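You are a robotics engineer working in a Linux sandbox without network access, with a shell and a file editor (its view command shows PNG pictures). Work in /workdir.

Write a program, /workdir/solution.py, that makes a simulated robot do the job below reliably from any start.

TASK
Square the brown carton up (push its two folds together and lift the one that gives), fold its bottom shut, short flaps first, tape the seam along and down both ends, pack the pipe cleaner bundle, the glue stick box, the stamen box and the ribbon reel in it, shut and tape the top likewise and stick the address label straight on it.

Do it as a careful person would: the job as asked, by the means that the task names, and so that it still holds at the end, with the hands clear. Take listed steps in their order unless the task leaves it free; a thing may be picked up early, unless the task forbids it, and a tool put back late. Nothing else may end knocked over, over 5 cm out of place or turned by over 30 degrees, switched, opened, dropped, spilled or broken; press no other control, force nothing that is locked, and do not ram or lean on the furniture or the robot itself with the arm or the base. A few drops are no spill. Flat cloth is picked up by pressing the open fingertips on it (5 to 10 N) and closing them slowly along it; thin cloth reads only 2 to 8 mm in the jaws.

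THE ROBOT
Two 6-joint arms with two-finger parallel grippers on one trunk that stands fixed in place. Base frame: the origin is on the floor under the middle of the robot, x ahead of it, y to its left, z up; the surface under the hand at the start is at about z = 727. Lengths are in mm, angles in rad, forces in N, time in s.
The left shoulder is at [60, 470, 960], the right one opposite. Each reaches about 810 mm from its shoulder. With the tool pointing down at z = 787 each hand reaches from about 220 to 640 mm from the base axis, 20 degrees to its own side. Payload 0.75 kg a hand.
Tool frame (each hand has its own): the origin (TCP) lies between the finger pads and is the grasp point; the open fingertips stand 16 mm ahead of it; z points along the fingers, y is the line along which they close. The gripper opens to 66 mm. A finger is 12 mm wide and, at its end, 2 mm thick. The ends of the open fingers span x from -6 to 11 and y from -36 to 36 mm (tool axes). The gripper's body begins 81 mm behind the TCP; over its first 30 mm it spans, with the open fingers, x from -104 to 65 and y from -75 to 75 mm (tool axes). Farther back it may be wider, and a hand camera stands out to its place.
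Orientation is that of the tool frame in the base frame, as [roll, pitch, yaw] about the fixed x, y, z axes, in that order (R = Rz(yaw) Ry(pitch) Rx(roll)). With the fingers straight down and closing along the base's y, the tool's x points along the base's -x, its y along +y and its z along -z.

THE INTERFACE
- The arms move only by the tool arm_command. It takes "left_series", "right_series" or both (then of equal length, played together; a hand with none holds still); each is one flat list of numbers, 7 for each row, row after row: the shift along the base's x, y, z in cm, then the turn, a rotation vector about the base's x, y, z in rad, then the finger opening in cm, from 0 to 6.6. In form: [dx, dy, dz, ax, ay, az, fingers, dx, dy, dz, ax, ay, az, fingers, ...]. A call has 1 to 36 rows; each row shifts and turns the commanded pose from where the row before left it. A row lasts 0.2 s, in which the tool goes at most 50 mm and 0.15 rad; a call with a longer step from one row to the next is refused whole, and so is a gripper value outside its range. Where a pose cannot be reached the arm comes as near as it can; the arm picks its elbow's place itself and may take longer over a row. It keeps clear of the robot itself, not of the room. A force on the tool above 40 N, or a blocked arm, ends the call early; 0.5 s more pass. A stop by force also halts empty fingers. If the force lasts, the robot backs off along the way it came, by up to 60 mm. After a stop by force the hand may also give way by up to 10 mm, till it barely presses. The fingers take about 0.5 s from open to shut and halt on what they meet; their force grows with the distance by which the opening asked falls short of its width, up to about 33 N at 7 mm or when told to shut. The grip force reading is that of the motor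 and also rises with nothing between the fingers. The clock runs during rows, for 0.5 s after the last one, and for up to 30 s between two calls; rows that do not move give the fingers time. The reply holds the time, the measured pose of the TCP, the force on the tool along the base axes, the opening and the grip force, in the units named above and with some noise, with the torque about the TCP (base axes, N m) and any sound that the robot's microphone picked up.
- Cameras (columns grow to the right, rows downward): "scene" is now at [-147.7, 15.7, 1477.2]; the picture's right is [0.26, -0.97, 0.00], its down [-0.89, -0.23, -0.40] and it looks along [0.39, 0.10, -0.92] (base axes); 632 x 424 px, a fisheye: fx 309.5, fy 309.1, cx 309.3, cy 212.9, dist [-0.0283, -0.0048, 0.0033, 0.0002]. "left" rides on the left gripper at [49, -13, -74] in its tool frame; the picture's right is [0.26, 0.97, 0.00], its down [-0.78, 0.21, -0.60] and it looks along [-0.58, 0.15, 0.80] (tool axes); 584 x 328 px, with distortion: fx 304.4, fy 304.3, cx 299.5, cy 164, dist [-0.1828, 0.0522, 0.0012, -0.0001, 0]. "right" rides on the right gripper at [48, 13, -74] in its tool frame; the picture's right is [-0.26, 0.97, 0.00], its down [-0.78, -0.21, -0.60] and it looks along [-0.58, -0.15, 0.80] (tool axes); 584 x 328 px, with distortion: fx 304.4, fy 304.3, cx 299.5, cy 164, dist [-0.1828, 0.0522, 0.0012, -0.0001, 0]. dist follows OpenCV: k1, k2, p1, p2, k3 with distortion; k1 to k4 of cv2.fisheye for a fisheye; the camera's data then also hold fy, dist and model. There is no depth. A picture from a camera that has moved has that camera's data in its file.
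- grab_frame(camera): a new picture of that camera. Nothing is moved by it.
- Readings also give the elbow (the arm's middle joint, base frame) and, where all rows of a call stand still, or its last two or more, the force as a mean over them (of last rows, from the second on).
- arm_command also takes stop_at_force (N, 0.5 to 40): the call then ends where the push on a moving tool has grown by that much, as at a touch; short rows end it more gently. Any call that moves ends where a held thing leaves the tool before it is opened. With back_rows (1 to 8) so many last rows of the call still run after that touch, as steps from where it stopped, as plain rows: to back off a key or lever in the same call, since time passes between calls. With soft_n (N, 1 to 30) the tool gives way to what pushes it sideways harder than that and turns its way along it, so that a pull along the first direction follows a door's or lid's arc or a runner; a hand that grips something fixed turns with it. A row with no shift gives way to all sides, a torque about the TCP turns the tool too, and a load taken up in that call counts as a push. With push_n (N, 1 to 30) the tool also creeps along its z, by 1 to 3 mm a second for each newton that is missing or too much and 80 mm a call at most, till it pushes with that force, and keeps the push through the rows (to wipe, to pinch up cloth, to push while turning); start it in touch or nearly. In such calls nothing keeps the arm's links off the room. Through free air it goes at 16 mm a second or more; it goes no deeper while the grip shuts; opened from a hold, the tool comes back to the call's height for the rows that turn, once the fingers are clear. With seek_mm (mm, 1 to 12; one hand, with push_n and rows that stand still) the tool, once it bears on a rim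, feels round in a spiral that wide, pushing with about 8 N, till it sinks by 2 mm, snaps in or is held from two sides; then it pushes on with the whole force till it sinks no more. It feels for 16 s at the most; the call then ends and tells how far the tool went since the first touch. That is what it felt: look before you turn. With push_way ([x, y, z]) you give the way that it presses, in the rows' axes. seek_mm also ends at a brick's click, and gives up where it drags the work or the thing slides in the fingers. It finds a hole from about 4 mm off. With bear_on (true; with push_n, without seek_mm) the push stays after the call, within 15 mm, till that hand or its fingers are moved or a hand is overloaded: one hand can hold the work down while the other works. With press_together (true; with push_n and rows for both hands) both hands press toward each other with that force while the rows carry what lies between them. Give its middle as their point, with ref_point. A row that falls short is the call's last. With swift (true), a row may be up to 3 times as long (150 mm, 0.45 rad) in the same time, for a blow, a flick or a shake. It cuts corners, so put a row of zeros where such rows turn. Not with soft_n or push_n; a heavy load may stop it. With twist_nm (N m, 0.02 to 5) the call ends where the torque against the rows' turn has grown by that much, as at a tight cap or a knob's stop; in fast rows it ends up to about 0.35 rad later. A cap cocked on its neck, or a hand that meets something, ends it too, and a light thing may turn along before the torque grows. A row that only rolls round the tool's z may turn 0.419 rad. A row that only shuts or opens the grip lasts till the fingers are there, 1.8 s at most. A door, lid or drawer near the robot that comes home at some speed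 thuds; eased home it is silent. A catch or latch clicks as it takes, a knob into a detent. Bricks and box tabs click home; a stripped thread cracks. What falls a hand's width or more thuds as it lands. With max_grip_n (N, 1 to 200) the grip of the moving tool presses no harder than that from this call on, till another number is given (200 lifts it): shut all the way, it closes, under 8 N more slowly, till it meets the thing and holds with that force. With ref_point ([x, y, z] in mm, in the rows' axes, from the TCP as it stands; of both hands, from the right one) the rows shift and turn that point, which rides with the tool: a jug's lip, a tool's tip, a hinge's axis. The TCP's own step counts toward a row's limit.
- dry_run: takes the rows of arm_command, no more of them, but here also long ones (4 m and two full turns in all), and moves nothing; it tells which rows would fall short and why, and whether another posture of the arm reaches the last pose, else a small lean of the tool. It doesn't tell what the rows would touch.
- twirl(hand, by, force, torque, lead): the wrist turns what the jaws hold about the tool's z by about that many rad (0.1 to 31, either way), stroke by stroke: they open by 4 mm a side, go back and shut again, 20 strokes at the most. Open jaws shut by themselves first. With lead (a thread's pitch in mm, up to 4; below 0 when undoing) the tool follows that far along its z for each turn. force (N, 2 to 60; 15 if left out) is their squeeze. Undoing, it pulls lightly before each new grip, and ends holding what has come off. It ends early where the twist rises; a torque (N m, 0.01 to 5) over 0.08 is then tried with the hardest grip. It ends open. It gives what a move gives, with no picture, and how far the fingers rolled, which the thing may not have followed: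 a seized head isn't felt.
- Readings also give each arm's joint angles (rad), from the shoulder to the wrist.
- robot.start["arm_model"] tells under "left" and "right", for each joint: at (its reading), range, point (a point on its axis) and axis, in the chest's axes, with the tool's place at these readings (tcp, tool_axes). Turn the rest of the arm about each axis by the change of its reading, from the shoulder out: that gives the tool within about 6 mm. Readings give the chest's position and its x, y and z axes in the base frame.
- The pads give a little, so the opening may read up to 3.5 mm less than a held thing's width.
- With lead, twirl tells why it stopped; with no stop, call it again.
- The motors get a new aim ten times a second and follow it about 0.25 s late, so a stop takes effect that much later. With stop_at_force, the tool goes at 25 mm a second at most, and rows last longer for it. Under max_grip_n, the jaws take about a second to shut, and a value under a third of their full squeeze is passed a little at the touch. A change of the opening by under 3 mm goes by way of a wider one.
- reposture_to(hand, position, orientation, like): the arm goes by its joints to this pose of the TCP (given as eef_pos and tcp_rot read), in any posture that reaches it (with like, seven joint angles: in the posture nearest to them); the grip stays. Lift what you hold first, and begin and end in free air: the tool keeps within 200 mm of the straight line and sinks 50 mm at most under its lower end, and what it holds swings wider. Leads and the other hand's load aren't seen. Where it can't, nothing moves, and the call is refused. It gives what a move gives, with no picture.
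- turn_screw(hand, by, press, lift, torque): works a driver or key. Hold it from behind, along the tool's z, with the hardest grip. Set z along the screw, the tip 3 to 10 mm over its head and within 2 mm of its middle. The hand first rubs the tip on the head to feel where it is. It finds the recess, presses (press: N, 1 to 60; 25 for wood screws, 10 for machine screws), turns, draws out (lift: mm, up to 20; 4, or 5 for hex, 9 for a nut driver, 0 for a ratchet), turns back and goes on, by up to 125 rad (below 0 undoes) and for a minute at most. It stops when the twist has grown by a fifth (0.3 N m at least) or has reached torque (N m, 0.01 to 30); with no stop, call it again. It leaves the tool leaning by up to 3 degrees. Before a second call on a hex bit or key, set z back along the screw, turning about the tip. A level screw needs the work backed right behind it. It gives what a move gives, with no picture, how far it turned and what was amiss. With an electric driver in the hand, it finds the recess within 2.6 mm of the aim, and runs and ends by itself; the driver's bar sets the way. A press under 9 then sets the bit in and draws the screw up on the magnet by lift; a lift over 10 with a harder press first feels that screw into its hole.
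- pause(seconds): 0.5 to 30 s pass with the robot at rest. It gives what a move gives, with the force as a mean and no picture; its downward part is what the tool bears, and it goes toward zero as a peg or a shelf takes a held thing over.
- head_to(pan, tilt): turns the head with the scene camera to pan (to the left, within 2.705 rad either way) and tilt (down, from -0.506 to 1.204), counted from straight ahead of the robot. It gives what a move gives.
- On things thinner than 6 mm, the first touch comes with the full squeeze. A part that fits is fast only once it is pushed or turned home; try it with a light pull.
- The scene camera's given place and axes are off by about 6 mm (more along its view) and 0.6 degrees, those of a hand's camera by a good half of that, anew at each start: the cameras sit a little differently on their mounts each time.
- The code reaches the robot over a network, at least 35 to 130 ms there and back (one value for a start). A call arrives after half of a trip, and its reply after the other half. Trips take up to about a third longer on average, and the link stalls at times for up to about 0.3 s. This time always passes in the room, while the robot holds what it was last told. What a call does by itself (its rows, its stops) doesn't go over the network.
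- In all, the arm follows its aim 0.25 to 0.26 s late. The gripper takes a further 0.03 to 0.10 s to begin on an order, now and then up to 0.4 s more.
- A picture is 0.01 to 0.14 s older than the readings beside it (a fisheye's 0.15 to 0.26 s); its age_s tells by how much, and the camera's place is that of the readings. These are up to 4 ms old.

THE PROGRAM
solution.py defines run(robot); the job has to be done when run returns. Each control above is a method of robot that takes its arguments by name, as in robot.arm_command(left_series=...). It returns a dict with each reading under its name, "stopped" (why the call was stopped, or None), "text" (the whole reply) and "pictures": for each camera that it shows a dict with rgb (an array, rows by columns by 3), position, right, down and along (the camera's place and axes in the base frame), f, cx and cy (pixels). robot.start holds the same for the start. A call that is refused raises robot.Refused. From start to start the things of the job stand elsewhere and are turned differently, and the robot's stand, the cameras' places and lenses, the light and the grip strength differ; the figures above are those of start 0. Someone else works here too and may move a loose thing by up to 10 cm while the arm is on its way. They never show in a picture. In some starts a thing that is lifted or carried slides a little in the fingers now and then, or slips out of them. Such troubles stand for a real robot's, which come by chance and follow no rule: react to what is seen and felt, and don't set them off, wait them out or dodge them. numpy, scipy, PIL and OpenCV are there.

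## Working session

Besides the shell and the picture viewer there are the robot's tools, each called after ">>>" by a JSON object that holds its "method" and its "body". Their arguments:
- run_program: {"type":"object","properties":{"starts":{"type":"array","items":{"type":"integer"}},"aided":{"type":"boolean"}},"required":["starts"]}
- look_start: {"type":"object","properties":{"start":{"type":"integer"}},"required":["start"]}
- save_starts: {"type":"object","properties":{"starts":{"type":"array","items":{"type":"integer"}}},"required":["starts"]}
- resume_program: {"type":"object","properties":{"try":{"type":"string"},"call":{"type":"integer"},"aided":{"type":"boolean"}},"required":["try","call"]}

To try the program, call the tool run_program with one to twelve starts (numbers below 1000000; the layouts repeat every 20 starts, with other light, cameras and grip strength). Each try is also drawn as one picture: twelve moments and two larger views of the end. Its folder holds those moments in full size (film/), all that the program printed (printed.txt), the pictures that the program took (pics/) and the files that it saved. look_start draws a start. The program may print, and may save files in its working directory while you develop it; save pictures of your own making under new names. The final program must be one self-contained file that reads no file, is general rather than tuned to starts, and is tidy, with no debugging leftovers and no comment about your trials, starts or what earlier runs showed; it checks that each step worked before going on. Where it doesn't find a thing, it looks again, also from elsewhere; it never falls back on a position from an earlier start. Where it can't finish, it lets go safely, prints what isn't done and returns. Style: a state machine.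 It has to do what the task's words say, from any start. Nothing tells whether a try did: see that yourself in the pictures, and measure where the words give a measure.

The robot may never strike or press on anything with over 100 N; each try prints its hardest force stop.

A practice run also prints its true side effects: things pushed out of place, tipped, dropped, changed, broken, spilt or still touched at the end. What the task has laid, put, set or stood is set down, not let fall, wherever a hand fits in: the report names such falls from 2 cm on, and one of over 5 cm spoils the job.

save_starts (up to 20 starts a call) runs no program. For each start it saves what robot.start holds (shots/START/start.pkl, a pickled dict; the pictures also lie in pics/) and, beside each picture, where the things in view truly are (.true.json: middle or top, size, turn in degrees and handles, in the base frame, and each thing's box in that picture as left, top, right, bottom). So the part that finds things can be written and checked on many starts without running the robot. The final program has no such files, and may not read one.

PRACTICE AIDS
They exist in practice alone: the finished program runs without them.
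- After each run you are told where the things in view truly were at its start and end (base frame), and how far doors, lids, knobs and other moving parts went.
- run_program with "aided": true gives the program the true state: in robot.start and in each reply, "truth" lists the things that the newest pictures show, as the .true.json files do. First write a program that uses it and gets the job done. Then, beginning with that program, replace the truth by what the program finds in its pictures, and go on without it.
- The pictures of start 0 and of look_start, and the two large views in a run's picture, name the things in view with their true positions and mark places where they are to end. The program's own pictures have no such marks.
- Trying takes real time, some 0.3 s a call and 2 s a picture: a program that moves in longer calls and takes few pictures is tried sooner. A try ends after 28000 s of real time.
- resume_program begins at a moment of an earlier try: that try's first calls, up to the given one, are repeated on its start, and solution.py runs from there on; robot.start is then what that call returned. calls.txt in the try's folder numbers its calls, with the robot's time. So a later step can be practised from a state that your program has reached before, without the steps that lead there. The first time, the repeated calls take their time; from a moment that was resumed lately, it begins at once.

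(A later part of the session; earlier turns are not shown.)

```bash
cd /workdir/dev; cat src/35_carton.py src/40_bench.py src/45_items.py
```

```text
# -------------------------------------------------------- the carton, set up

HALF_WIDTH, HALF_LENGTH, CARD, FLAP = 76.7, 107.0, 3.5, 75.5
# Each wall's outward direction, its distance from the middle, half its width and half its height.
WALLS = {"near": (-X, HALF_WIDTH, HALF_LENGTH, 51), "far": (X, HALF_WIDTH, HALF_LENGTH, 51),
         "left": (Y, HALF_LENGTH, HALF_WIDTH, 47), "right": (-Y, HALF_LENGTH, HALF_WIDTH, 47)}
LONG_FLAP = {"left": "near", "right": "far"}           # the one that each hand works


class Carton:
    """The squared carton, on its open flaps (stilts) or on its shut bottom. Its frame
    has y along the seam and its origin level with the upper long flaps' hinges.
    flaps holds the upper flaps' angles from upright, inward."""

    def __init__(self, place, stilts, flaps=()):
        self.place, self.stilts = vec(*place), stilts
        self.flaps = dict.fromkeys(WALLS, 0.0) | dict(flaps)
        self.score = 0.0

    @property
    def R(self):
        return rz(self.place[2])

    @property
    def top(self):
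        return at_height(self.place, MAT + 102 + (FLAP if self.stilts else CARD / 2))

    @property
    def middle(self):
        return self.top - 51 * Z

    def at(self, x, y, z):
        return self.top + self.R @ vec(x, y, z)

    def on_flap(self, name, angle, radius, off=0, y=0):
        """The point at a radius from a flap's hinge and off mm outside it, at an angle."""
        out, distance, _, height = WALLS[name]
        return self.at(*out * (distance - radius * sin(angle) + off * cos(angle)) + Y * y
                       + Z * (height - 51 + radius * cos(angle) + off * sin(angle)))

    def blocks(self):
        spread = FLAP * sin(max(0, -min(self.flaps.values())))
        return [Block(self.place, (HALF_WIDTH + CARD + wider, HALF_LENGTH + CARD),
                      self.top[2] + CARD + FLAP * max(cos(self.flaps[name]) for name in names))
                for wider, names in ((0, HANDS), (spread, LONG_FLAP.values()))]

    def panels(self):
        """The upper flaps and then the sides below them, each as a corner and two edges."""
        upper, rest = [], []
        for name, (out, distance, width, height) in WALLS.items():
            across, angle = np.cross(Z, out), self.flaps[name]
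            hinge = out * (distance + 1) + Z * (height - 51)
            upper.append((hinge - across * (width - 2), across * 2 * (width - 2),
                          FLAP * (Z * cos(angle) - out * sin(angle))))
            rest.append((hinge - across * width, across * 2 * width, Z * (MAT - self.top[2] - hinge[2])))
        return np.array(upper + rest)

    def lines(self, eye):
        """Points on the panels' edges that an eye sees, in the carton's frame, with each
        edge's direction and the direction into its panel."""
        panels, found = self.panels(), []
        for (corner, a, b), angle in itertools.zip_longest(panels, self.flaps.values(), fillvalue=0):
            sides = [(corner + b, a, -b), (corner, b, a), (corner + a, b, -a)]
            if abs(angle) > 25:
                sides.append((corner, a, b))
            for start, way, inward in sides:
                shares = np.arange(4, norm(way), 8)[:, None] / norm(way)
                found.append(np.broadcast_arrays(start + shares * way, unit(way), unit(inward)))
        points, ways, inward = np.hstack(found)
        rays = (eye - self.top) @ self.R - points
        rays /= np.linalg.norm(rays, axis=1, keepdims=True)
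        seen = np.ones(len(points), bool)
        for corner, a, b in panels:
            normal = np.cross(a, b)
            ahead = (corner - points) @ normal / (rays @ normal + 1e-9)
            hit = points + ahead[:, None] * rays - corner
            seen &= ~((ahead > 4) & (abs(hit @ a / (a @ a) - 0.5) < 0.5)
                      & (abs(hit @ b / (b @ b) - 0.5) < 0.5))
        return points[seen], ways[seen], inward[seen]

    def match(self, camera, places, stride=1):
        """For each place, how well each point of the carton's edges agrees with the picture."""
        points, ways, inward = (some[::stride] for some in self.lines(camera.p))
        turns = Rotation.from_euler("z", places[:, 2:], degrees=True).as_matrix().transpose(0, 2, 1)
        tops = np.column_stack([places[:, :2], np.full(len(places), self.top[2])])[:, None]
        pixels, onward, inside = (camera.project(tops + some @ turns)
                                  for some in (points, points + ways, points + 8 * inward))
        along = onward - pixels
        along /= np.linalg.norm(along, axis=-1, keepdims=True)
        slopes = sample(camera.slopes, pixels)
        contrast = np.linalg.norm(slopes[..., :2] * along[..., 1:] - slopes[..., 2:] * along[..., :1],
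                                  axis=-1)
        foreign = sample(camera.colour("slate pale blue"), inside)
        return (contrast / (contrast + 5) - 0.3 - 0.5 * foreign) * sample(camera.clear, pixels)

    def fit(self, camera, spread=20, turn=8, swing=20):
        """Settle the place and the flaps' angles on a picture."""
        for spread, turn, swing, step in ((spread, turn, swing, 4), (4, 2, min(swing, 8), 1),
                                          (1, 0.5, 0, 0.5)):
            shifts = np.arange(-spread, spread + 0.1, step)
            places = self.place + lattice(shifts, shifts, np.arange(-turn, turn + 0.1, step / 2))
            scores = np.concatenate([self.match(camera, some, 1 + spread // 30).sum(1)
                                     for some in np.array_split(places, len(places) // 1500 + 1)])
            self.place = places[scores.argmax()]
            for name, angle in self.flaps.items():
                tried = {}
                for self.flaps[name] in angle + np.arange(-swing, swing + 0.1, 2):
                    tried[self.flaps[name]] = self.match(camera, self.place[None]).sum()
                self.flaps[name] = max(tried, key=lambda a: tried[a] - abs(a - angle) / 50)
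        agreement = self.match(camera, self.place[None])
        self.score = agreement.sum() / max(np.count_nonzero(agreement), 80)
        return self


CREASE = vec(0, -30, 0)                      # the flat carton's crease on the mat, from its middle
FOLD_RADIUS = {"left": 210, "right": 150}    # from that crease to each fold


class Tube(Carton):
    """The carton on its side, opened by an angle. Its place is that of the flat carton."""

    def __init__(self, place, angle):
        super().__init__(place, False)
        self.flaps, self.angle = {}, angle
        self.across = Y * FOLD_RADIUS["left"]
        self.upward = vec(0, -cos(angle), sin(angle)) * FOLD_RADIUS["right"]

    @property
    def top(self):
        return at_height(self.place, MAT + CARD)

    @property
    def middle(self):
        return self.at(*CREASE + (self.across + self.upward) / 2)

    def blocks(self):
        return [Block(at_height(self.middle, self.place[2]),
                      (51 + FLAP, HALF_LENGTH + CARD + abs(self.upward[1]) / 2),
                      MAT + 3 * CARD + self.upward[2])]

    def panels(self):
        ways = (self.across, self.upward, -self.across, -self.upward)
        return np.array([(CREASE + end - way + CARD * np.cross(unit(way), X), way, X * side * (depth + FLAP))
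                         for end, way, depth in zip(np.cumsum(ways, axis=0), ways, (51, 47) * 2)
                         for side in (1, -1)])


# ---------------------------------------------------------------- the bench

ITEMS = ("pipe cleaner bundle", "glue stick box", "stamen box", "ribbon reel")
HEAD_POSES = ((-0.2, 0.9), (-0.5, 0.85), (0.15, 0.95))
PARKED = {hand: Pose(vec(225, 530 * SIDE[hand], 1050), aim(0, 90), OPEN) for hand in HANDS}
OVERVIEWS = ({"left": (330, 60), "right": (470, -570)}, {"left": (460, 260), "right": (350, -220)})
# Where things are looked for (middle, spread, yaws), and the score that counts as found.
Search = namedtuple("Search", "middle spread yaws needed")
SEARCHES = {"mat": Search((400, -230), (130, 220), (-3, 3), 0.05),
            "flat carton": Search((420, -260), (160, 210), (-56, 56), 0.35),
            "tape gun": Search((480, -560), (200, 200), (-50, 70), 0.48),
            "label": Search((520, 110), (160, 260), (-45, 45), 0.5),
            **dict.fromkeys(ITEMS, Search((420, -100), (240, 520), None, 0.5))}


class Bench:
    """Where things are on the table, and moves that keep clear of them."""

    def __init__(self, rig):
        self.rig = rig
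        self.things = {}
        self.carton = None

    def floor_at(self, point):
        mat = self.things.get("mat")
        return MAT if mat and gap(at_height(point, TABLE)[None], mat.blocks()) < 0 else TABLE

    def blocks(self, *ignored):
        mat = self.things.get("mat")
        found = [Block(ZERO, PLATFORM[-1, :2] + 5, PLATFORM[-1, 2] + 3)]
        if mat:                                    # the leaflet leans back behind the mat
            found += [Block(mat.place + X * x, (50, 260), top) for x, top in ((280, 830), (350, 990))]
        if self.carton and "carton" not in ignored:
            found += self.carton.blocks()
        return found + [block for name, thing in self.things.items()
                        if name not in (*ignored, "mat") for block in thing.blocks()]

    def fly(self, targets, *ignored, bend=1):
        """Bring hands to their poses, high enough over everything on the way."""
        blocks, ups, overs = self.blocks(*ignored), {}, {}
        for hand, target in targets.items():
            arm = self.rig.arms[hand]
            for level in np.arange(TABLE + 35, 1020, 25):
                ups[hand], overs[hand] = (arm.raised(pose, level) for pose in (arm.goal, target))
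                if all(gap(arm.points(pose), blocks) > 10
                       for pose in arm.swing(ups[hand], overs[hand], 20, bend)):
                    break
        if any(norm(ups[hand].p - self.rig.arms[hand].goal.p) > 1 for hand in targets):
            self.rig.move(ups, step=25)
        self.rig.travel(overs, bend)
        if any(norm(overs[hand].p - targets[hand].p) > 1 for hand in targets):
            self.rig.move(targets, step=25, trim=True)

    def park(self, *hands):
        away = {hand: PARKED[hand] for hand in hands or HANDS
                if norm(self.rig.arms[hand].goal.p - PARKED[hand].p) > 30
                and not self.rig.arms[hand].loaded}
        if away:
            self.fly(away)

    def turn_head(self, pan, tilt):
        self.rig.take(self.rig.robot.head_to(pan=pan, tilt=tilt))

    def view_from(self, hand, point, distance):
        """A pose from which a hand's camera looks down on a point."""
        arm = self.rig.arms[hand]
        for pitch, roll in ((55, 155), (45, 155), (70, 90), (80, 0)):
            pose = reach(point, aim(heading_of(point - arm.shoulder), pitch, roll), OPEN,
                         arm.mount.p + distance * arm.mount.R[:, 2])
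            if arm.can_reach(pose):
                return pose
        raise OutOfReach(f"the {hand} camera cannot look at {point.round()}")

    def viewpoints(self):
        """Pictures of the table, from one place after another."""
        self.park()
        yield [self.rig.picture("scene")]
        free = [hand for hand, arm in self.rig.arms.items() if not arm.loaded]
        for points in OVERVIEWS:
            self.fly({hand: self.view_from(hand, vec(*points[hand], TABLE), 400) for hand in free})
            yield [self.rig.picture(hand) for hand in free]
        self.park()
        for pose in HEAD_POSES[1:]:
            self.turn_head(*pose)
            camera = self.rig.picture("scene")
            self.turn_head(*HEAD_POSES[0])
            yield [camera]

    def spot(self, name, cameras, search=None):
        """Find a thing in pictures and note its place. False if it isn't there."""
        search = search or SEARCHES[name]
        rivals = [block for other, thing in self.things.items() if name in ITEMS
                  and other not in (name, "mat", "flat carton") for block in thing.blocks()]
        thing = find(name, cameras, *search[:3], rivals)
        if name in ITEMS and self.floor_at(thing.p) != thing.floor:
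            thing.floor = MAT
            refine(thing, cameras)
        if thing.score > search.needed:
            self.things[name] = thing
        return thing.score > search.needed

    def look_for(self, *names):
        """Find things anew. Gives the first picture taken for it."""
        cameras = []
        for more in self.viewpoints():
            cameras += more
            names = [name for name in names if not self.spot(name, cameras)]
            if not names:
                return cameras[0]
        raise Trouble("cannot find the " + " or the ".join(names))

    def see_flat(self, camera):
        """Settle the flat carton's place by its edges, as its colour is much like the table's."""
        flat = self.things["flat carton"]
        guesses = (flat.place, find(flat.name, [camera], *SEARCHES[flat.name][:3]).place)
        tube = max((Tube(place, 2).fit(camera, 32, 12, 0) for place in guesses), key=lambda tube: tube.score)
        if tube.score < 0.2:
            raise Trouble("cannot find the flat carton")
        flat.place = tube.place
        return flat.place

    def see_tube(self):
        """Settle the place of the carton on its side, and how far it is opened."""
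        camera, place = self.rig.picture("scene"), self.carton.place
        for angles, spread, turn in ((range(75, 100, 3), 20, 6), (range(5, 105, 5), 36, 14),
                                     (range(66, 100, 8), 112, 20)):
            tube = max((Tube(place, angle).fit(camera, spread, turn, 0) for angle in angles),
                       key=lambda tube: tube.score)
            if tube.score > 0.3 and tube.angle != 75:
                break
        if tube.score < 0.27:
            raise Trouble("the carton does not look as it should")
        self.carton = tube

    def see_taped(self):
        """Whether the carton's upper flaps lie shut with tape along the seam."""
        camera = self.rig.picture("scene")
        shut = Carton(self.carton.place, self.carton.stilts, dict.fromkeys(WALLS, 90)).fit(camera, 28, 10, 0)
        seam = shut.top + lattice((-5, 5), range(-95, 96, 10), (CARD / 2,)) @ shut.R.T
        taped = sample(camera.colour("orange"), camera.project(seam)).mean()
        if taped > 0.3:
            self.carton = shut
        return taped > 0.85

    def see_carton(self, swing=0):
        """Settle the carton's place, and its flaps within swing, on a new picture."""
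        camera = self.rig.picture("scene")
        for spread, turn in ((32, 10), (112, 30)):
            carton = copy.deepcopy(self.carton).fit(camera, spread, turn, swing)
            if carton.score > 0.27:
                self.carton = carton
                return camera
        raise Trouble("the carton does not look as it should")


# ------------------------------------------------------------ loose things

GRIP_DEPTH = 13
# Sideways leans, the jaws' play and the share off the middle, from the plain grip to the cramped one.
GRIP_STYLES = (((0,), 24, 0), ((0,), 12, 0), ((-13, 13), 24, 0), ((-13, 13), 12, 0), ((0, -13, 13), 12, 0.4))
Grasp = namedtuple("Grasp", "hand pose")
# Each item's place in the carton, and how the hand stands there to fit between the flaps.
Slot = namedtuple("Slot", "x y headings pitch lean")
SLOTS = dict(zip(ITEMS, (Slot(0, -56, (0, 180), 86, -18), Slot(0, 55, (0, 180), 86, 18),
                         Slot(-33, 0, (180,), 78, 0), Slot(33, 0, (0,), 78, 0))))


def grip_pose(item, turn, pitch, lean, play, back):
    """Open jaws across the top of an item, back of its middle by a share of its overlength."""
    length, width, height = item.size
    frame = rz(item.yaw + turn)
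    tip = vec(back * (width - length), 0, max(height - GRIP_DEPTH + 6 * cos(pitch), 5 + abs(lean) / 3))
    return reach(item.p + frame @ tip, frame @ rx(lean) @ aim(0, pitch), min(OPEN, width + play))


def hover(pose):
    return shifted(pose, pose.R @ (20, 0, -75))


class Handler:
    """Picks items up and sets them down."""

    def __init__(self, bench):
        self.bench, self.rig = bench, bench.rig
        self.taken_at = None

    def grasps(self, item, extra=(), hands=HANDS, pitches=(90, 70, 52, 39), margin=0):
        """The ways to grip an item that leave room round the hand, the best first."""
        blocks = self.bench.blocks(item.name, *["carton"] * bool(extra)) + list(extra)
        for leans, play, back in GRIP_STYLES:
            found = []
            for pitch, hand, lean, turn in itertools.product(pitches, hands, leans,
                                                             range(0, 360, item.shape.period or 15)):
                arm, pose = self.rig.arms[hand], grip_pose(item, turn, pitch, lean, play, back)
                if arm.can_reach(pose, hover(pose), stretch=595 - 2 * margin):
                    room = gap(np.vstack([arm.points(pose), hand_points(hover(pose))]), blocks)
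                    if room > 3 + margin:
                        merit = min(room, 12) + pitch / 10 - abs(arm.inverse(pose)[5])
                        found.append((merit, Grasp(hand, pose)))
            yield from (grasp for _, grasp in sorted(found, key=lambda entry: -entry[0]))

    def pick(self, name, grasp):
        """Look at an item from close by and grip it. Gives the item and the hand's pose."""
        hand, planned = grasp.hand, self.bench.things[name]
        self.bench.park(*(other for other in HANDS if other != hand))
        self.bench.fly({hand: hover(grasp.pose)})
        close_by = Search(planned.p[:2], 14, (planned.yaw - 8, planned.yaw + 8), 0.4)
        if not self.bench.spot(name, [self.rig.picture(hand)], close_by):
            raise Trouble(f"the {name} is no longer where it was")
        item = self.bench.things[name]
        if not item.shape.period:
            item.place[2] = planned.yaw
        pose = carried(grasp.pose, planned, item)
        self.rig.move({hand: shifted(pose, -30 * pose.R[:, 2])}, trim=True)
        self.rig.move({hand: pose}, step=10)
        self.rig.move({hand: pose._replace(grip=0)}, hold=6, max_grip_n=18)
        if self.rig.width(hand) < 12:
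            raise Trouble(f"the fingers missed the {name}")
        del self.bench.things[name]
        self.rig.arms[hand].carry((item.footprint() - pose.p) @ pose.R, 0.5)
        self.taken_at = pose._replace(grip=0)
        return item, self.taken_at

    def put(self, hand, pose):
        """Lower what a hand holds till it is borne, and let go of it."""
        self.rig.lower(hand, shifted(pose, -1.5 * Z))
        self.rig.release(hand, 9)

    def put_back(self, hand):
        self.bench.fly({hand: shifted(self.taken_at, Z * 35)})
        self.put(hand, self.taken_at)

    def free_places(self, item, camera, zones):
        """Places for an item on bare table or mat and outside the zones, the nearest first."""
        blocks = self.bench.blocks(item.name) + list(zones)
        bare = camera.colour("brown orange slate")
        mat = self.bench.things["mat"].blocks()
        places = lattice(range(250, 580, 15), range(-560, 330, 15), (0, 90, 45, -45))
        for place in sorted(places, key=lambda place: norm(place[:2] - item.p[:2]) + abs(place[2]) / 3):
            there = Thing(item.name, place, self.bench.floor_at(place))
            if gap(there.footprint(), blocks) > 22:
                around = np.vstack([there.footprint(margin) for margin in (-10, 10, 28)])
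                unknown = around[gaps(around, blocks + item.blocks() + mat) > 28]
                if not len(unknown) or sample(bare, camera.project(unknown)).mean() > 0.97:
                    yield there

    def shift(self, name, camera, zones, suits):
        """Move an item to the nearest free place that suits. False if there is no way to."""
        item = self.bench.things[name]
        grasps = list(self.grasps(item))
        for there in filter(suits, self.free_places(item, camera, zones) if grasps else ()):
            for grasp, turn in itertools.product(grasps, range(0, 360, item.shape.period or 45)):
                goal = Thing(name, there.place + Z * turn, there.floor)
                end = carried(grasp.pose, item, goal)
                if (abs(wrap(goal.yaw - item.yaw)) <= 90 and self.rig.arms[grasp.hand].can_reach(end)
                        and gap(self.rig.arms[grasp.hand].points(end), self.bench.blocks(name)) > 8):
                    item, pose = self.pick(name, grasp)
                    end = carried(pose, item, goal)
                    self.bench.fly({grasp.hand: shifted(end, Z * 35)})
                    self.put(grasp.hand, end)
                    self.bench.things[name] = goal
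                    self.rig.back_off(grasp.hand, 50)
                    return True
        return False

    def packing_grasps(self, item, margin=0):
        return self.grasps(item, (), ("right",), (SLOTS[item.name].pitch,), margin)

    def stowed(self, item, pose):
        """The pose in which a hand that grips an item like this sets it down in its slot."""
        slot, carton = SLOTS[item.name], self.bench.carton
        turn, lean = heading_of(pose.R[:, 1]) - 90 - item.yaw, math.degrees(math.asin(pose.R[2, 1]))
        tilt, heading = min(((slot.lean - lean * cos(heading), heading) for heading in slot.headings),
                            key=lambda way: round(abs(way[0])))
        floor = MAT + CARD * (2 if slot.y else 1) + item.size[1] / 2 * abs(sin(tilt))
        return carried(pose, item, Pose(at_height(carton.at(slot.x, slot.y, 0), floor),
                                        carton.R @ rx(tilt) @ rz(heading - turn)))

    def pack(self, name, grasp):
        end = self.stowed(*self.pick(name, grasp))
        above = shifted(end, Z * 190)
        self.bench.fly({"right": above})
        self.rig.move({"right": shifted(end, Z * 125)}, step=20, trim=True)
        self.put("right", end)
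        self.rig.move({"right": above._replace(grip=None)}, step=22)

    def see_packed(self, names):
        """Those of the items that show in their slots."""
        carton = self.bench.carton
        self.bench.fly({"right": self.bench.view_from("right", at_height(carton.top, MAT), 330)})
        camera, seen = self.rig.picture("right"), []
        for name in names:
            slot, part = SLOTS[name], SHAPES[name].parts[0]
            around = lattice(range(-24, 25, 4), range(-24, 25, 4), (part.high - 98,)) + (slot.x, slot.y, 0)
            if sample(camera.colour(part.colours), camera.project(carton.top + around @ carton.R.T)).mean() > 0.15:
                seen.append(name)
        return seen
```

```bash
cd /workdir/dev; cat src/50_fold.py; cat x_exp.py; cat bld
```

```text
# ---------------------------------------------------- squaring and folding

DRAG_POINT, DRAG_PIVOT = 135, 330


def chisel(place, hand, angle=0.0, out=0.0, up=0.0):
    """The pose that sets a shut hand's edge on its fold, raised by an angle about the crease."""
    radius = FOLD_RADIUS[hand]
    local = CREASE + (0, SIDE[hand] * (radius * cos(angle) + out), radius * sin(angle) + up)
    axes = (aim(np.clip(-80, place[2] - 100, place[2] - 75), 56 - angle / 2.3, -90) if hand == "left"
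            else aim(place[2] + 90, 64, 90))
    return reach(at_height(place, MAT + CARD) + rz(place[2]) @ local, axes, 0,
                 (0, 2 * np.sign(axes[2, 1]), 16))


def dragged(place, side, shift):
    """Where the flat carton ends when a point near one of its folds is dragged."""
    along = rz(place[2])[:, 1] * side
    point = at_height(place, 0) + along * DRAG_POINT
    for _ in range(6):
        along = unit(along * DRAG_PIVOT + shift / 6)
    return at_height(point + shift - along * DRAG_POINT, heading_of(along * side) - 90)


def squaring_room(start, end):
    """The room for dragging the flat carton, and for the left hand at its fold."""
    room = [Block(end + rz(end[2]) @ (-4, 200, 0), (20, 24), 900)]
    if norm(end - start):
        room += [Block(on_way, (126, 180), 900) for on_way in ((start + end) / 2, end)]
    return room


def both(pose_of, *steps):
    """For each hand, the poses that a function gives for the steps."""
    return {hand: [pose_of(hand, *np.atleast_1d(step)) for step in steps] for hand in HANDS}


def inward(yaw, force):
    return {hand: -SIDE[hand] * force * rz(yaw)[:, 1] for hand in HANDS}


RELAXED = inward(0, 0)


class Folder:
    """Two-handed moves on the carton."""

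    def __init__(self, bench):
        self.bench, self.rig = bench, bench.rig

    def hindrance(self, place, margin=0):
        """By how many mm in all the flat carton at a place is short of reach or room."""
        outline = at_height(place, MAT) + np.insert(FLAT_CARTON, 2, 0, axis=1) @ rz(place[2]).T
        blocks = self.bench.blocks("flat carton", *ITEMS)
        beyond = max(self.rig.arms["left"].stretch(chisel(place, "left", angle)) - most
                     for angle, most in ((0, 572), (55, 588)))
        return sum(max(0, lack) for lack in (
            margin + beyond, margin + 192 - outline[:, 0].min(),
            margin - gap(Thing("flat carton", place).footprint(), blocks),
            *(3 - gap(hand_points(chisel(place, hand, 1, 12 + margin)), blocks) for hand in HANDS)))

    def plan_drag(self, place):
        """The side and the shift of a short drag that helps most and meets few items."""
        items = [self.bench.things[name].footprint() for name in ITEMS]

        def cost(drag):
            end = dragged(place, *drag)
            met = sum(gap(item, squaring_room(place, end)) < 8 for item in items)
            return 20 * self.hindrance(end, 8) + norm(drag[1]) + abs(end[2] - 5) + 120 * met

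        shifts = lattice(range(-140, 141, 20), range(-60, 141, 20), (0,))
        sides = [side for side in (1, -1) if place[0] - side * sin(place[2]) * DRAG_POINT > min(255, place[0] - 1)]
        return min(itertools.product(sides, shifts[np.linalg.norm(shifts, axis=1) > 15]), key=cost)

    def drag(self, place, side, shift):
        point = at_height(place, MAT + 2 * CARD + 1.5) + rz(place[2])[:, 1] * side * DRAG_POINT
        arm, blocks = self.rig.arms["right"], self.bench.blocks("flat carton")
        pose = max((reach(point, aim(heading, 85), 0) for heading in (40, 0, 90)),
                   key=lambda pose: min(20, *(gap(arm.points(shifted(pose, k * shift)), blocks) for k in (0, 1))))
        self.bench.fly({"right": shifted(pose, Z * 30)})
        self.rig.lower("right", pose, 6)
        self.rig.move({"right": pose}, rows=2, push={"right": 3 * unit(shift) - 6 * Z})
        self.rig.move({"right": shifted(pose, shift * 1.1)}, step=8)
        self.rig.move({"right": shifted(pose, shift * 1.1)}, rows=2, push=RELAXED)
        self.bench.things["flat carton"].place = dragged(place, side, shift)
        self.rig.back_off("right", 50)

    def square(self, tube, nudge):
        """Push the folds together, lift the right one, and hold the creases bent well past
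        square, as they spring back. nudge sets the fingers higher on the folds."""
        rig, yaw, opened = self.rig, tube.place[2], tube.angle
        ups = {"left": nudge + 1.5 + 1.5 * (opened > 12), "right": nudge + 0.6 - 5 * (opened > 12)}

        def folds(hand, left, right, up=0, out=0):
            angle = left if hand == "left" else right
            return chisel(tube.place, hand, angle, out, ups[hand] + up * (angle > 0))

        def span():
            left, right = (arm.pose() for arm in rig.arms.values())
            return norm(left.p - right.p + 16 * (left.R - right.R)[:, 2])

        def give_up(angle, why):
            rig.move(both(folds, (0, angle), (0, opened), (0, opened, 0, 15)), step=10, push=RELAXED)
            raise Trouble(why)

        self.bench.fly({hand: shifted(folds(hand, 0, opened, 0, 12 + opened / 5), 30 * Z) for hand in HANDS},
                       "flat carton")
        wanted = {hand: folds(hand, 0, opened).p[2] for hand in HANDS}
        for _ in range(4):
            rig.move(both(folds, (0, opened, 0, 11 + opened / 8)), step=6)
            rig.move(both(folds, (0, opened, 0, 1)), step=4)
            errors = {hand: rig.arms[hand].pose().p[2] - wanted[hand] for hand in HANDS}
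            if max(map(abs, errors.values())) < 1.2 + opened / 30:
                break
            for hand in HANDS:
                ups[hand] -= 0.8 * errors[hand]
        if opened < 24:
            rig.move(both(folds, (0, opened)), rows=5, push=inward(yaw, 9))
            flat = span()
            if flat < 340:
                give_up(opened, "a finger slipped past its fold")
            rig.move(both(folds, (0, opened + 6)), step=2)
            rig.move(both(folds, (0, 30, 4)), step=6, push=inward(yaw, 7))
            if span() > flat - 3:
                give_up(15, "the carton stayed flat")
        if opened < 50:
            rig.move(both(folds, (0, 45, 6), (0, 58, 8)), step=8, push=inward(yaw, 3))
        rig.move(both(folds, (0, max(opened + 3, 70), 6)), rows=3, step=8, push=inward(yaw, 2.5))
        rig.move(both(folds, (15, 72, 4), (30, 73, 4), (43, 78, 3), (56, 84, 2)), step=10, hold=30)
        rig.move(both(folds, (52, 82, -12), (35, 78, -14), (20, 78, -12)), step=8, push=inward(yaw, 0.5))
        rig.move(both(folds, (11, 82, -8), (2.5, 88, -5)), step=8, push=RELAXED)
        rig.move({"left": [folds("left", 1, 0, 0, 20), folds("left", 12, 0, 0, 45)],
                  "right": folds("right", 0, 88, -5, 50)}, step=10)

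    def stand_by(self):
        """Both hands high beside the carton, where they don't hide it."""
        middle = self.bench.carton.middle
        self.bench.fly({hand: Pose(vec(350, middle[1] + 250 * SIDE[hand], 1000),
                                   aim(-80 * SIDE[hand], 45), OPEN) for hand in HANDS})

    def carry(self, goal, lift, rolls=(0, 0), force=8, offset=0):
        """Clamp the carton by its end walls, offset from their middles. The right hand's two
        fingertips keep it square and turn it, on the left hand's shut tip as a pivot.
        Lift it, take it to the goal, roll it and set it down."""
        rig, carton = self.rig, self.bench.carton
        first, last = carton.place[2], goal.place[2]
        high = max(carton.middle[2], goal.middle[2]) + lift

        def clamp(hand, share, roll, z, out=-1):
            yaw = first + share * (last - first)
            frame = rz(yaw) @ ry(roll)
            point = (at_height(carton.middle + share * (goal.middle - carton.middle), z)
                     + frame @ (-offset, SIDE[hand] * (HALF_LENGTH + 2 + out), 0))
            if hand == "left":
                return reach(point, aim(yaw - 93, np.interp(yaw, (3, 20), (38, 66))), 0, (-5, 0, 16))
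            return reach(point, frame @ aim(90, 44 * cos(roll)), OPEN, (2 - 7 * cos(roll), 0, 16))

        start, end = (0, rolls[0], carton.middle[2]), (1, rolls[1], goal.middle[2] - 1)
        self.bench.fly({hand: shifted(clamp(hand, *start, 35), 10 * Z) for hand in HANDS})
        rig.move(both(clamp, (*start, 15), start), step=8)
        rig.move(both(clamp, start), rows=5, push=inward(first, force))
        rig.move(both(clamp, (0, rolls[0], high)), step=12)
        rig.move(both(clamp, *((share, rolls[0], high) for share in np.linspace(0, 1, 9)[1:])), step=15,
                 push=inward(last, force))
        if np.ptp(rolls):
            rig.move(both(clamp, *((1, roll, high) for roll in np.linspace(*rolls, 13)[1:])), step=15)
        rig.move(both(clamp, (1, rolls[1], min(high, end[2] + 12))), step=15)
        rig.move(both(clamp, end), step=3)
        self.bench.carton = goal
        rig.move(both(clamp, end), rows=5, push=RELAXED)
        rig.move(both(clamp, (*end, 12), (1, rolls[1], end[2] + 15, 45)), step=12)

    def fold_short_flaps(self):
        """Bend both short flaps well into the carton, as they spring back."""
        carton = self.bench.carton

        def finger(hand, angle, radius=50, off=3):
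            pitch = np.interp(angle, (0, 90, 135), (15, 50, 64))
            return reach(carton.on_flap(hand, angle, radius, off),
                         carton.R @ aim(-90 * SIDE[hand], pitch, -90 * SIDE[hand]), 0)

        self.bench.fly({hand: finger(hand, 0, 50, 35) for hand in HANDS})
        for angles in ((0, 20, 40), (60, 75, 90, 105, 120, 135, 142)):
            push = {hand: force - 2 * Z * sin(angles[-1])
                    for hand, force in inward(carton.place[2], 2 * cos(angles[-1])).items()}
            self.rig.move(both(finger, *angles), step=8, hold=angles[-1] // 100 * 10, push=push)
        self.rig.move(both(finger, *range(120, 0, -20), (0, 80, 30)), step=15, push=RELAXED)
        carton.flaps.update(left=70, right=70)

    def on_long_flap(self, hand, angle, radius=55, off=4, y=0, pitch=42):
        """A shut hand's tip on its long flap: the near one for the left hand."""
        carton, side = self.bench.carton, SIDE[hand]
        return reach(carton.on_flap(LONG_FLAP[hand], angle, radius, off, y * side),
                     carton.R @ aim(10 - 90 * side, pitch, -90 * side), 0)

    def fold_long_flaps(self):
        """Hold the short flaps down and roll each long flap over them by its end."""
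        rig, carton = self.rig, self.bench.carton
        first = {hand: np.clip(carton.flaps[LONG_FLAP[hand]], -30, 0) for hand in HANDS}

        def jaws(hand, angle, grip, y=70):
            side = SIDE[hand]
            return reach(carton.on_flap(LONG_FLAP[hand], angle, 60, 0, y * side),
                         carton.R @ ry(side * angle) @ aim(-90 * side, 12, 180), grip)

        def span(y, z):
            axes = carton.R @ aim(90, 67, -76)
            return reach(carton.at(13, y, z), axes, OPEN, (0, 35 * np.sign(axes[2, 1]), 16))

        def roll(hand, *angles, **options):
            rig.move({hand: [jaws(hand, angle, 0) for angle in angles]}, step=9, **options)

        def take(hand):
            rig.move({hand: jaws(hand, first[hand], OPEN)}, step=20)
            rig.move({hand: jaws(hand, first[hand], 0)}, hold=4, max_grip_n=200)
            if not 1 < rig.width(hand) < 9:
                raise Trouble(f"the {LONG_FLAP[hand]} flap is not between the fingers")

        self.bench.fly({"left": jaws("left", first["left"], OPEN, 140), "right": span(0, 135)})
        take("left")
        rig.move({"right": span(50, 115)}, trim=True)
        rig.move({"right": [span(50, 32), span(44, -6)]}, step=12, push={"right": -2 * Z})
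        roll("left", 0, 20, 40, push={"left": -Z})
        rig.move({"right": [span(44, 45), span(30, 100), span(-60, 140)]}, step=25, push=RELAXED)
        roll("left", 60, 78)
        roll("left", 60, 38, push=RELAXED)
        self.bench.fly({"right": jaws("right", first["right"], OPEN, 145)})
        take("right")
        roll("right", 0, 20, 40, 60, 78, push={"right": -Z})
        roll("right", 60, 38, push=RELAXED)
        rig.move(both(jaws, (38, 20)), hold=2)
        rig.move(both(jaws, (38, 20, 140)))
        carton.flaps.update(near=38, far=38, left=85, right=85)

    def crease_long_flaps(self):
        """Press both long flaps flat."""
        self.bench.fly({hand: self.on_long_flap(hand, 10, 95, y=40) for hand in HANDS})
        self.rig.move(both(self.on_long_flap, (15, 60)), step=20)
        self.rig.move(both(self.on_long_flap, 30, 45, 60, 75, 90), step=8, hold=12,
                      push=dict.fromkeys(HANDS, -5 * Z))
        self.rig.move(both(self.on_long_flap, 75, 60, 45, 30, (15, 95)), step=12, push=RELAXED)
        self.bench.carton.flaps.update(near=44, far=44)

    def spread_long_flaps(self):
        """Bend both long flaps outward, to let a hand in between them."""
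        def inside(hand, angle, radius=55):
            return self.on_long_flap(hand, angle, radius, -4, 45 * SIDE[hand], 60)

        out = self.bench.carton.R[:, 0]
        self.bench.fly({hand: inside(hand, 12, 105) for hand in HANDS})
        self.rig.move(both(inside, (15, 60)), step=15)
        for angles in ((0, -20, -40), (-60, -80, -100)):
            self.rig.move(both(inside, *angles), step=8, push={
                hand: 4 * (Z * sin(angles[-1]) - SIDE[hand] * out * cos(angles[-1])) for hand in HANDS})
        self.rig.move(both(inside, -80, -60, -40, (-15, 105)), step=12, push=RELAXED)
        self.bench.carton.flaps.update(near=-48, far=-48)
def extra():
    def tape(self):
        rig, carton = self.rig, self.bench.carton
        def roll(force, *steps, **options):
            rig.move({"right": [self.rolling(*step) for step in steps]}, push={"right": carton.R @ vec(0, *force)}, **options); print('     ^',force,steps[-1],rig.width('right'))
        self.bench.fly({"right": self.rolling(-185, 35, 0)})
        self.shut_flaps(); self.see_roller()
        roll((0, 0), (-END_WALL - 16, -TAIL, 0), step=20, trim=True)
        roll((1, 0), (-END_WALL, -75, 0), step=3, hold=2)
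        roll((1, 0), (-END_WALL, -50, 0), step=6)
        roll((2, 0), (-END_WALL, -50, 0), rows=2)
        roll((2, 0), (-END_WALL, -25, 0), step=6)
        roll((3, 0), (-END_WALL, -25, 0), rows=2)
        roll((3, 0), (-END_WALL, -4, 0), step=6)
        roll((0, 0), (-END_WALL, 0, 0), rows=4)
        roll((0, 0), (2 - END_WALL, 17, 0), (-98, 17, 0), step=5)
        roll((0, -2), (-95, ROLLER, 0), rows=4)
        roll((0, -2), (-60, ROLLER, 5), step=7)
        roll((0, -4), (-60, ROLLER, 5), rows=2)
        roll((0, -4), (-30, ROLLER, 8), step=7)
        roll((1, -8), (0, ROLLER, 10), step=7)
        rig.move({"left": self.astride(45)}, step=12, push=RELAXED)
        rig.move({"left": shifted(self.astride(55), carton.R @ (70, 10, 0), 0)})
        rig.travel({"left": self.aside(55, 20, 40)})
        rig.lower("left", self.aside(55, 20, 2), 12)
        roll((1, -8), (50, ROLLER, 25), step=8)
        roll((0.5, -7), (88, ROLLER, 40), step=6)
        roll((0, 0), (100, ROLLER, 45), rows=4); rig.picture('right')
        roll((0, 0), (END_WALL + 4, ROLLER, 55), (END_WALL + 4, -10, 60), step=4); rig.picture('right')
        for k,f in enumerate((1,2,3,4,5,6)):
            roll((-f, 0), (END_WALL, -14-6*k, 60), rows=3)
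        rig.picture('right'); rig.picture('scene')
        roll((-5, 0), (END_WALL, -TAIL, 60), step=5)
        roll((-3, 0), (END_WALL, -TAIL, 45), step=6)
        roll((-3, 0), (END_WALL, -TAIL, 35), step=6)
        roll((0, 0), (END_WALL + 12, -TAIL, 35), rows=4)
        roll((0, 0), (165, -TAIL, 30), (165, 60, 10), step=20)
        rig.move({"left": self.aside(65, 20, 60)}, step=12, push=RELAXED)
        roll((0, 0), (-190, 80, 0)); rig.picture('scene'); rig.picture('right')
        raise Halt
    Taper.tape=tape
#!/usr/bin/env python3
# bld [stop=STATE] [from=RUN:STATE[:k]] [extra files]
import sys,glob,pickle,zlib,base64
D='/workdir/dev/'; s=''.join(open(f).read() for f in sorted(glob.glob(D+'src/*.py')))
if 'final' not in sys.argv:
    s+=''.join(open(D+f).read() for f in ['harness.py','truth.py','x_job.py']+[a for a in sys.argv[1:] if a.endswith('.py')])
for a in sys.argv[1:]:
    if a.startswith(('fails=','tmax=','roll=')): s+='\n'+a.upper()+'\n'
    if a.startswith('stop='): s+=f'\nSTOP={a[5:]!r}\n'
    if a.startswith('from='):
        run,state,*k=a[5:].split(':'); d=sorted(glob.glob(f'/workdir/runs/{run}'))[0]
        n,_,blob=[m for m in pickle.load(open(d+'/marks.pkl','rb')) if m[1]==state][int(k[0]) if k else 0]
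        s+=f'\nN0={n}\nBLOB={base64.b64encode(zlib.compress(blob))!r}\n'; print('resume',d.split('/')[-1],n)
open('/workdir/solution.py','w').write(s)
```

```bash
cd /workdir; ls runs/039_start16/pics | grep png; cat dev/x_job.py; cat dev/mont.py; ./dev/pr 039 170 | tail -70
```

```text
153_scene.png
162_left.png
188_right.png
190_right.png
198_right.png
199_scene.png
207_scene.png
208_right.png
def carton_line(T):
    o=[]
    for n,t in T.items():
        if n.startswith('brown carton') and 'now' in t and t['n']>=TAP.n-1 and ('flap' in n and abs(t['now'])>1.5 or 'wall' in n and 'back' not in n): o.append(''.join(w[0] for w in n.split()[2:])+f"={t['now']:.0f}")
    return ' '.join(sorted(o))
def fresh(): return {n:t for n,t in TAP.T.items() if t['n']>=TAP.n-1}
def watch(cls,name,after=None,before=None):
    f=getattr(cls,name)
    def g(self,*a,**k):
        if before: before(self,*a,**k)
        r=None
        try: r=f(self,*a,**k); return r
        finally:
            if after:
                try: after(self,r,*a,**k)
                except Exception as e: 
                    if TAP.T: print('watch',name,repr(e))
    setattr(cls,name,g)
def snap(job):
    rig=job.rig; keep=rig.robot,rig.reply; rig.robot=rig.reply=None
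    def plain(v):
        if isinstance(v,(Job,Rig,Arm,Bench,Thing,Carton)): return ('obj',type(v).__name__,{k:plain(x) for k,x in v.__dict__.items() if not(k in('rig','bench') and not isinstance(v,Job)) and not hasattr(x,'bench')})
        if isinstance(v,tuple) and hasattr(v,'_fields'): return ('nt',type(v).__name__,[plain(x) for x in v])
        if type(v) is dict: return {k:plain(x) for k,x in v.items()}
        if type(v) is list: return [plain(x) for x in v]
        return v
    d=plain(job); d[2]['_sub']={k:{a:plain(b) for a,b in x.__dict__.items() if a not in('rig','bench')} for k,x in job.__dict__.items() if hasattr(x,'bench')}
    rig.robot,rig.reply=keep; TAP.marks.append((TAP.n,job.state,pickle.dumps(d)))
def restore(tap,blob):
    def live(v):
        if isinstance(v,tuple) and v[:1]==('obj',): o=object.__new__(globals()[v[1]]); o.__dict__.update({k:live(x) for k,x in v[2].items()}); return o
        if isinstance(v,tuple) and v[:1]==('nt',): return globals()[v[1]](*map(live,v[2]))
        if type(v) is dict: return {k:live(x) for k,x in v.items()}
        if type(v) is list: return [live(x) for x in v]
        return v
    old=live(pickle.loads(blob)); old.rig.robot=tap; old.rig.take(tap.start if 'left_eef_pos' in tap.start else tap.pause(seconds=.5))
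    keep=Rig; globals()['Rig']=lambda r:old.rig; job=Job(tap); globals()['Rig']=keep
    job.bench.__dict__.update(old.__dict__.pop('bench').__dict__)
    for t in job.bench.things.values(): t.shape=SHAPES[t.name]
    for k,d in old.__dict__.pop('_sub').items(): getattr(job,k).__dict__.update(d)
    job.__dict__.update(old.__dict__); return job
F0=[0]
class Halt(BaseException): pass
def main(tap):
    states=[n for n,f in Job.__dict__.items() if callable(f) and f.__code__.co_argcount==1 and n not in('run','let_go','report','see_carton') and n[0]!='_']
    def enter(job,*a):
        snap(job)
        if job.state==globals().get('STOP') or sum(job.failures.values())>=globals().get('FAILS',99)+F0[0] or TAP.t>globals().get('TMAX',2500): raise Halt
    for n in states: watch(Job,n,lambda job,r,n=n:print('==',n,'->',r,carton_line(TAP.T)),enter)
    def spotted(b,r,name,cams,search=None):
        e=perr(TAP.T,b.things[name]) if r and TAP.T else ZERO
        if not r or search or abs(e).max()>(7 if TAP.n>45 else 25): print('  spot',name,r,len(cams),*([e,round(b.things[name].score,2)] if r else []))
    watch(Bench,'spot',spotted)
    def fitted(c,r,*a,**k):
        if not isinstance(c,Tube): print('  fit',c.place,'err',c.place-true_box(fresh()),round(c.score,2),[int(a) for a in c.flaps.values()])
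    watch(Carton,'fit',fitted)
    watch(Bench,'see_tube',lambda b,r:print('  tube',b.carton.place,b.carton.angle,round(b.carton.score,2)))
    watch(Bench,'see_flat',lambda b,r,c:print('  flat',r,'err',r-true_place(TAP.T,'flat carton')))
    watch(Folder,'drag',lambda f,r,place,side,shift:print('  drag',place,side,shift[:2],'plan',dragged(place,side,shift),'got',true_place(TAP.T,'flat carton') if TAP.T else ''))
    watch(Handler,'pick',lambda h,r,name,g:print('  pick',name,g.hand,g.pose.p,h.rig.width(g.hand)))
    watch(Handler,'put',lambda h,r,hand,pose:print('  put',pose.p))
    def rolled(rig,r,paths,**k):
        if 'right' in paths and sys._getframe(2).f_code.co_name in('roll','see_roller') and rig.arms['right'].loaded:
            c=job.bench.carton; own,true=((p-c.at(0,0,CARD/2))@c.R for p in true_gun(job.taper))
            print('  roller',own,'true',true,'miss',rig.miss('right')@c.R,'F',(vec(*rig.reply['right_contact_force'])@c.R).round(),'box',true_box(fresh())-c.place)
    if globals().get('ROLL'): watch(Rig,'move',rolled)
    watch(Taper,'see_roller',lambda t,r:print('  grip',t.grip.p-GUN_GRIP.p,np.degrees(rotvec(t.grip.R@GUN_GRIP.R.T))[1].round(1)))
    def packed(h,r,names):
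        c=h.bench.carton
        print('  packed',r,*[(n[:4],(vec(*t['centre'])-at_height(c.top,MAT))@c.R,round(t['yaw']-c.place[2]),t['tilt']) for n,t in fresh().items() if n in ITEMS and norm(vec(*t['centre'])-c.middle)<130])
    watch(Handler,'see_packed',packed)
    watch(Labeller,'see_label',lambda l,r:print('  label',r,{k:v for k,v in TAP.T.get('address label',{}).items() if k in('centre','yaw','tilt','foot_top_z')},l.bench.carton.place))
    if 'extra' in globals(): extra()
    job=restore(tap,zlib.decompress(base64.b64decode(BLOB))) if 'BLOB' in globals() else Job(tap)
    F0[0]=sum(job.failures.values())
    try: job.run()
    except Halt: pass
def true_gun(taper):
    t=TAP.T.get('blue tape gun'); P=taper.rig.arms['right'].pose(); G=P.R@taper.grip.R.T; own=P.p-G@taper.grip.p
    if not t or t['n']<TAP.n: return own,own*np.nan
    c,h=np.array(t['centre']),np.array(t['handles'][0]); G=rotmat(np.cross(G@unit([93,17.7,0]),unit(c-h)))@G
    return own,(c+h)/2-G@vec(-187.5,41.15,0)
#!/usr/bin/env python3
# usage: mont.py run(or 'last') cols scale pattern...
import sys,glob,cv2,numpy as np,os
run=sys.argv[1]
run=sorted(glob.glob('/workdir/runs/*'),key=os.path.getmtime)[-1] if run=='last' else glob.glob(f'/workdir/runs/{run}*')[0]
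cols=int(sys.argv[2]); sc=float(sys.argv[3])
fs=[]
for p in sys.argv[4:]:
    sl=None
    if '@' in p: p,sl=p.split('@')
    a=[f for f in sorted(glob.glob(f'{run}/{p}' if '/' in p else f'{run}/pics/{p}')) if f.endswith(('png','jpg')) and '/000_' not in f]
    fs+=eval(f'a[{sl}]') if sl else a
ims=[]
for f in fs:
    im=cv2.resize(cv2.imread(f),None,fx=sc,fy=sc,interpolation=cv2.INTER_CUBIC if sc>1 else cv2.INTER_AREA)
    cv2.putText(im,os.path.basename(f)[:-4],(3,14),0,.5,(0,255,255),1); ims.append(im)
H=max(i.shape[0] for i in ims);W=max(i.shape[1] for i in ims)
ims=[np.pad(i,((0,H-i.shape[0]),(0,W-i.shape[1]),(0,0))) for i in ims]
while len(ims)%cols: ims.append(ims[0]*0)
cv2.imwrite('/tmp/a.png',np.vstack([np.hstack(ims[j:j+cols]) for j in range(0,len(ims),cols)])); print(run,len(fs))
#134 308s      ^ (0, 0) (-137.25, -52, 0) 21.8
#135 311s   roller [  -0.1 -122.3  -77.2] true [  -0.9 -117.3  -78. ] miss [-0.1 -1.  -2.2] F [ 5. -5. -2.] box [-5.9 -2.2 -1.7]
#135 311s      ^ (1, 0) (-121.25, -75, 0) 21.8
#136 312s   roller [  -1.9 -121.9  -53. ] true [  -5.4 -116.8  -53.6] miss [-1.9 -0.6 -3. ] F [ 1. -3. -7.] box [-5.9 -2.2 -1.7]
#136 312s      ^ (1, 0) (-121.25, -50, 0) 21.8
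#137 313s   roller [  -2.3 -121.7  -51.9] true [  -4.4 -116.5  -53. ] miss [-2.3 -0.4 -1.9] F [ 1. -4. -7.] box [-5.9 -2.2 -1.7]
#137 313s      ^ (2, 0) (-121.25, -50, 0) 21.8
#138 315s   roller [  -1.8 -120.2  -27.7] true [  -4.6 -118.9  -30.2] miss [-1.8  1.1 -2.7] F [ 2. -4. -8.] box [-5.9 -2.2 -1.7]
#138 315s      ^ (2, 0) (-121.25, -25, 0) 21.8
#139 316s   TEXT ['heard: rip'] 
#139 316s   roller [  -2.4 -118.6  -27.5] true [  -5.2 -116.4  -28.9] miss [-2.4  2.6 -2.5] F [ 2. -5. -6.] box [-5.9 -2.2 -1.7]
#139 316s      ^ (3, 0) (-121.25, -25, 0) 22.0
#140 317s   TEXT ['heard: rip'] 
#140 317s   roller [  -1.7 -116.2   -6.4] true [  -3.7 -116.8   -9.2] miss [-1.7  5.  -2.4] F [ 2. -5. -8.] box [-5.9 -2.2 -1.7]
#140 317s      ^ (3, 0) (-121.25, -4, 0) 22.0
#141 318s   roller [  -1.  -118.1   -3.2] true [  -3.4 -118.6   -5.5] miss [-1.   3.1 -3.2] F [ 1. -1. -6.] box [-5.9 -2.2 -1.7]
#141 318s      ^ (0, 0) (-121.25, 0, 0) 22.0
#142 321s   roller [  1.8 -98.   16.4] true [  1.  -97.4  14.5] miss [ 1.8 -0.  -0.6] F [ 5. -3. -2.] box [-5.9 -2.2 -1.7]
#142 321s      ^ (0, 0) (-98, 17, 0) 21.8
#143 322s   roller [  2.3 -98.4  14.3] true [ -1.6 -97.   12.2] miss [ 2.3 -3.4  1.8] F [ 5. -3.  2.] box [-5.9 -2.2 -1.7]
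#143 322s      ^ (0, -2) (-95, 12.5, 0) 21.8
#144 324s   roller [  2.3 -60.7  13.8] true [ -0.3 -59.1  12.2] miss [ 2.3 -0.7  1.3] F [ 6. -2.  1.] box [-5.9 -2.2 -1.7]
#144 324s      ^ (0, -2) (-60, 12.5, 5) 21.8
#145 325s   TEXT ['heard: snap, rip'] 
#145 325s   roller [  1.9 -60.4  13.8] true [ -1.5 -59.1  12.2] miss [ 1.9 -0.4  1.3] F [ 3. -1.  3.] box [-5.9 -2.2 -1.7]
#145 325s      ^ (0, -4) (-60, 12.5, 5) 21.8
#146 327s   TEXT ['heard: rip'] 
#146 327s   roller [  2.  -32.2  13.7] true [ -1.2 -32.9  12.1] miss [ 2.  -2.2  1.2] F [3. 0. 3.] box [-5.9 -2.2 -1.7]
#146 327s      ^ (0, -4) (-30, 12.5, 8) 21.8
#147 329s   TEXT ['heard: rip'] 
#147 329s   roller [-3.3  2.6 13.2] true [-5.7  3.1 11.5] miss [-3.3  2.6  0.7] F [-1. -2.  6.] box [-5.9 -2.2 -1.7]
#147 329s      ^ (1, -8) (0, 12.5, 10) 21.8
#153 340s   TEXT ['heard: rip'] 
#153 340s   roller [ 0.8 55.2 12.3] true [-5.4 56.1 11.8] miss [ 0.8  5.2 -0.2] F [-3. -3.  3.] box [-4.9 -1.2 -1.7]
#153 340s      ^ (1, -8) (50, 12.5, 25) 21.8
#154 344s   TEXT ['heard: rip, rip'] 
#154 344s   roller [-0.  91.8 10. ] true [-5.7 91.1 11.1] miss [-0.   3.8 -2.5] F [-4. -5.  2.] box [-4.9 -1.2 -1.7]
#154 344s      ^ (0.5, -7) (88, 12.5, 40) 22.0
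#155 345s   TEXT ['heard: rip'] 
#155 345s   roller [-6.5 98.6 12.7] true [-11.9  98.5  13.4] miss [-6.5 -1.4  0.2] F [-5. -5. -6.] box [-4.9 -1.2 -1.7]
#155 345s      ^ (0, 0) (100, 12.5, 45) 21.8
#157 351s   roller [ -5.9 123.2  -7.2] true [-12. 125.  -7.] miss [-5.9 -2.   2.8] F [-2. -4. -4.] box [-4.9 -1.2 -1.7]
#157 351s      ^ (0, 0) (125.25, -10, 60) 21.8
#159 352s   roller [ -6.4 121.8 -12.3] true [-13.  125.6 -14.9] miss [-6.4  0.6  1.7] F [ 5.  9. -4.] box [-4.9 -1.2 -1.7]
#159 352s      ^ (-1, 0) (121.25, -14, 60) 21.8
#160 353s   TEXT ['heard: rip'] 
#160 353s   roller [ -7.3 120.6 -14.2] true [-15.5 124.3 -16.6] miss [-7.3 -0.6  5.8] F [ 1.  5. -2.] box [-4.9 -1.2 -1.7]
#160 353s      ^ (-2, 0) (121.25, -20, 60) 22.0
#161 354s   roller [ -8.8 117.8 -19.6] true [-17.6 123.6 -23.9] miss [-8.8 -3.5  6.4] F [ 1.  7. -1.] box [-4.9 -1.2 -1.7]
#161 354s      ^ (-3, 0) (121.25, -26, 60) 22.0
#162 356s   roller [-10.  113.4 -24.3] true [-18.5 124.1 -32.9] miss [-10.   -7.8   7.7] F [-1.  4. -2.] box [-4.9 -1.2 -1.7]
#162 356s      ^ (-4, 0) (121.25, -32, 60) 22.3
#163 357s   roller [-10.6 109.9 -26.6] true [-19.  124.7 -41.7] miss [-10.6 -11.4  11.4] F [ 0.  7. -0.] box [-3.3 -0.7 -1.2]
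#163 357s      ^ (-5, 0) (121.25, -38, 60) 22.9
#164 358s   roller [-11.6 104.3 -32.8] true [-20.1 119.9 -48.5] miss [-11.6 -16.9  11.2] F [ 0.  9. -2.] box [ 1.3 -0.9  0.8]
#164 358s      ^ (-6, 0) (121.25, -44, 60) 23.0
#167 359s   roller [-10.1 104.8 -37. ] true [-17.8 119.8 -52.9] miss [-10.1 -16.4  15. ] F [ 0.  6. -1.] box [ 1.3 -0.9  0.8]
#167 359s      ^ (-5, 0) (121.25, -52, 60) 23.0
#168 362s   roller [ -8.4 101.3 -46.3] true [-16.1 118.4 -57.6] miss [ -8.4 -19.9   5.7] F [ 4.  7. -4.] box [ 1.3 -0.9  0.8]
#168 362s      ^ (-3, 0) (121.25, -52, 45) 23.0
#169 363s   TEXT ['heard: snap'] 
#169 363s   roller [ -7.1 103.8 -45.1] true [-13.6 126.  -55.4] miss [ -7.1 -17.5   6.9] F [ 4.  7. -1.] box [ 1.3 -0.9  0.8]
#169 363s      ^ (-3, 0) (121.25, -52, 35) 23.0
#170 365s   roller [ -5.8 131.  -51.6] true [-12.1 153.7 -59.8] miss [-5.8 -2.3  0.4] F [-3. -4. -5.] box [ 1.3 -0.9  0.8]
#170 365s      ^ (0, 0) (133.25, -52, 35) 23.0
#171 367s   roller [ -1.4 165.9  56.9] true [ -5.4 187.2  57.1] miss [-1.4  0.9 -3.1] F [ 2.  1. -6.] box [ 1.3 -0.9  0.8]
#171 367s      ^ (0, 0) (165, 60, 10) 22.9
#173 372s   roller [  -1.5 -193.6   79.7] true [  -3.6 -175.4   79.5] miss [-1.5 -3.6 -0.3] F [-4.  3. -8.] box [0.8 1.6 1.2]
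#173 372s      ^ (0, 0) (-190, 80, 0) 22.7
#175 372s == tape -> None bbf=90 fbf=90 lbf=90 lw=90 rw=90
```

```bash
cd /workdir; python3 -c "
import cv2,numpy as np
ims=[]
for f,b in (('runs/039_start16/pics/199_scene.png',None),('runs/039_start16/pics/207_scene.png',None)):
    im=cv2.imread(f)[130:290,240:420]
    ims.append(cv2.resize(im,None,fx=4,fy=4,interpolation=cv2.INTER_CUBIC))
cv2.imwrite('/tmp/a.png',np.hstack(ims))
"; ls runs/039_start16 runs/039_start16/film; ls runs/038_start12/film
```

```text
runs/039_start16:
calls.txt
film
film.png
log.pkl
marks.pkl
out.txt
pics
printed.txt
solution.py

runs/039_start16/film:
00_0s.png
01_27s.png
02_59s.png
03_81s.png
04_106s.png
05_134s.png
06_173s.png
07_210s.png
08_248s.png
09_284s.png
10_355s.png
11_372s.png
00_0s.png
01_53s.png
02_104s.png
03_127s.png
04_193s.png
05_279s.png
06_405s.png
07_464s.png
08_499s.png
09_537s.png
10_603s.png
11_619s.png
```

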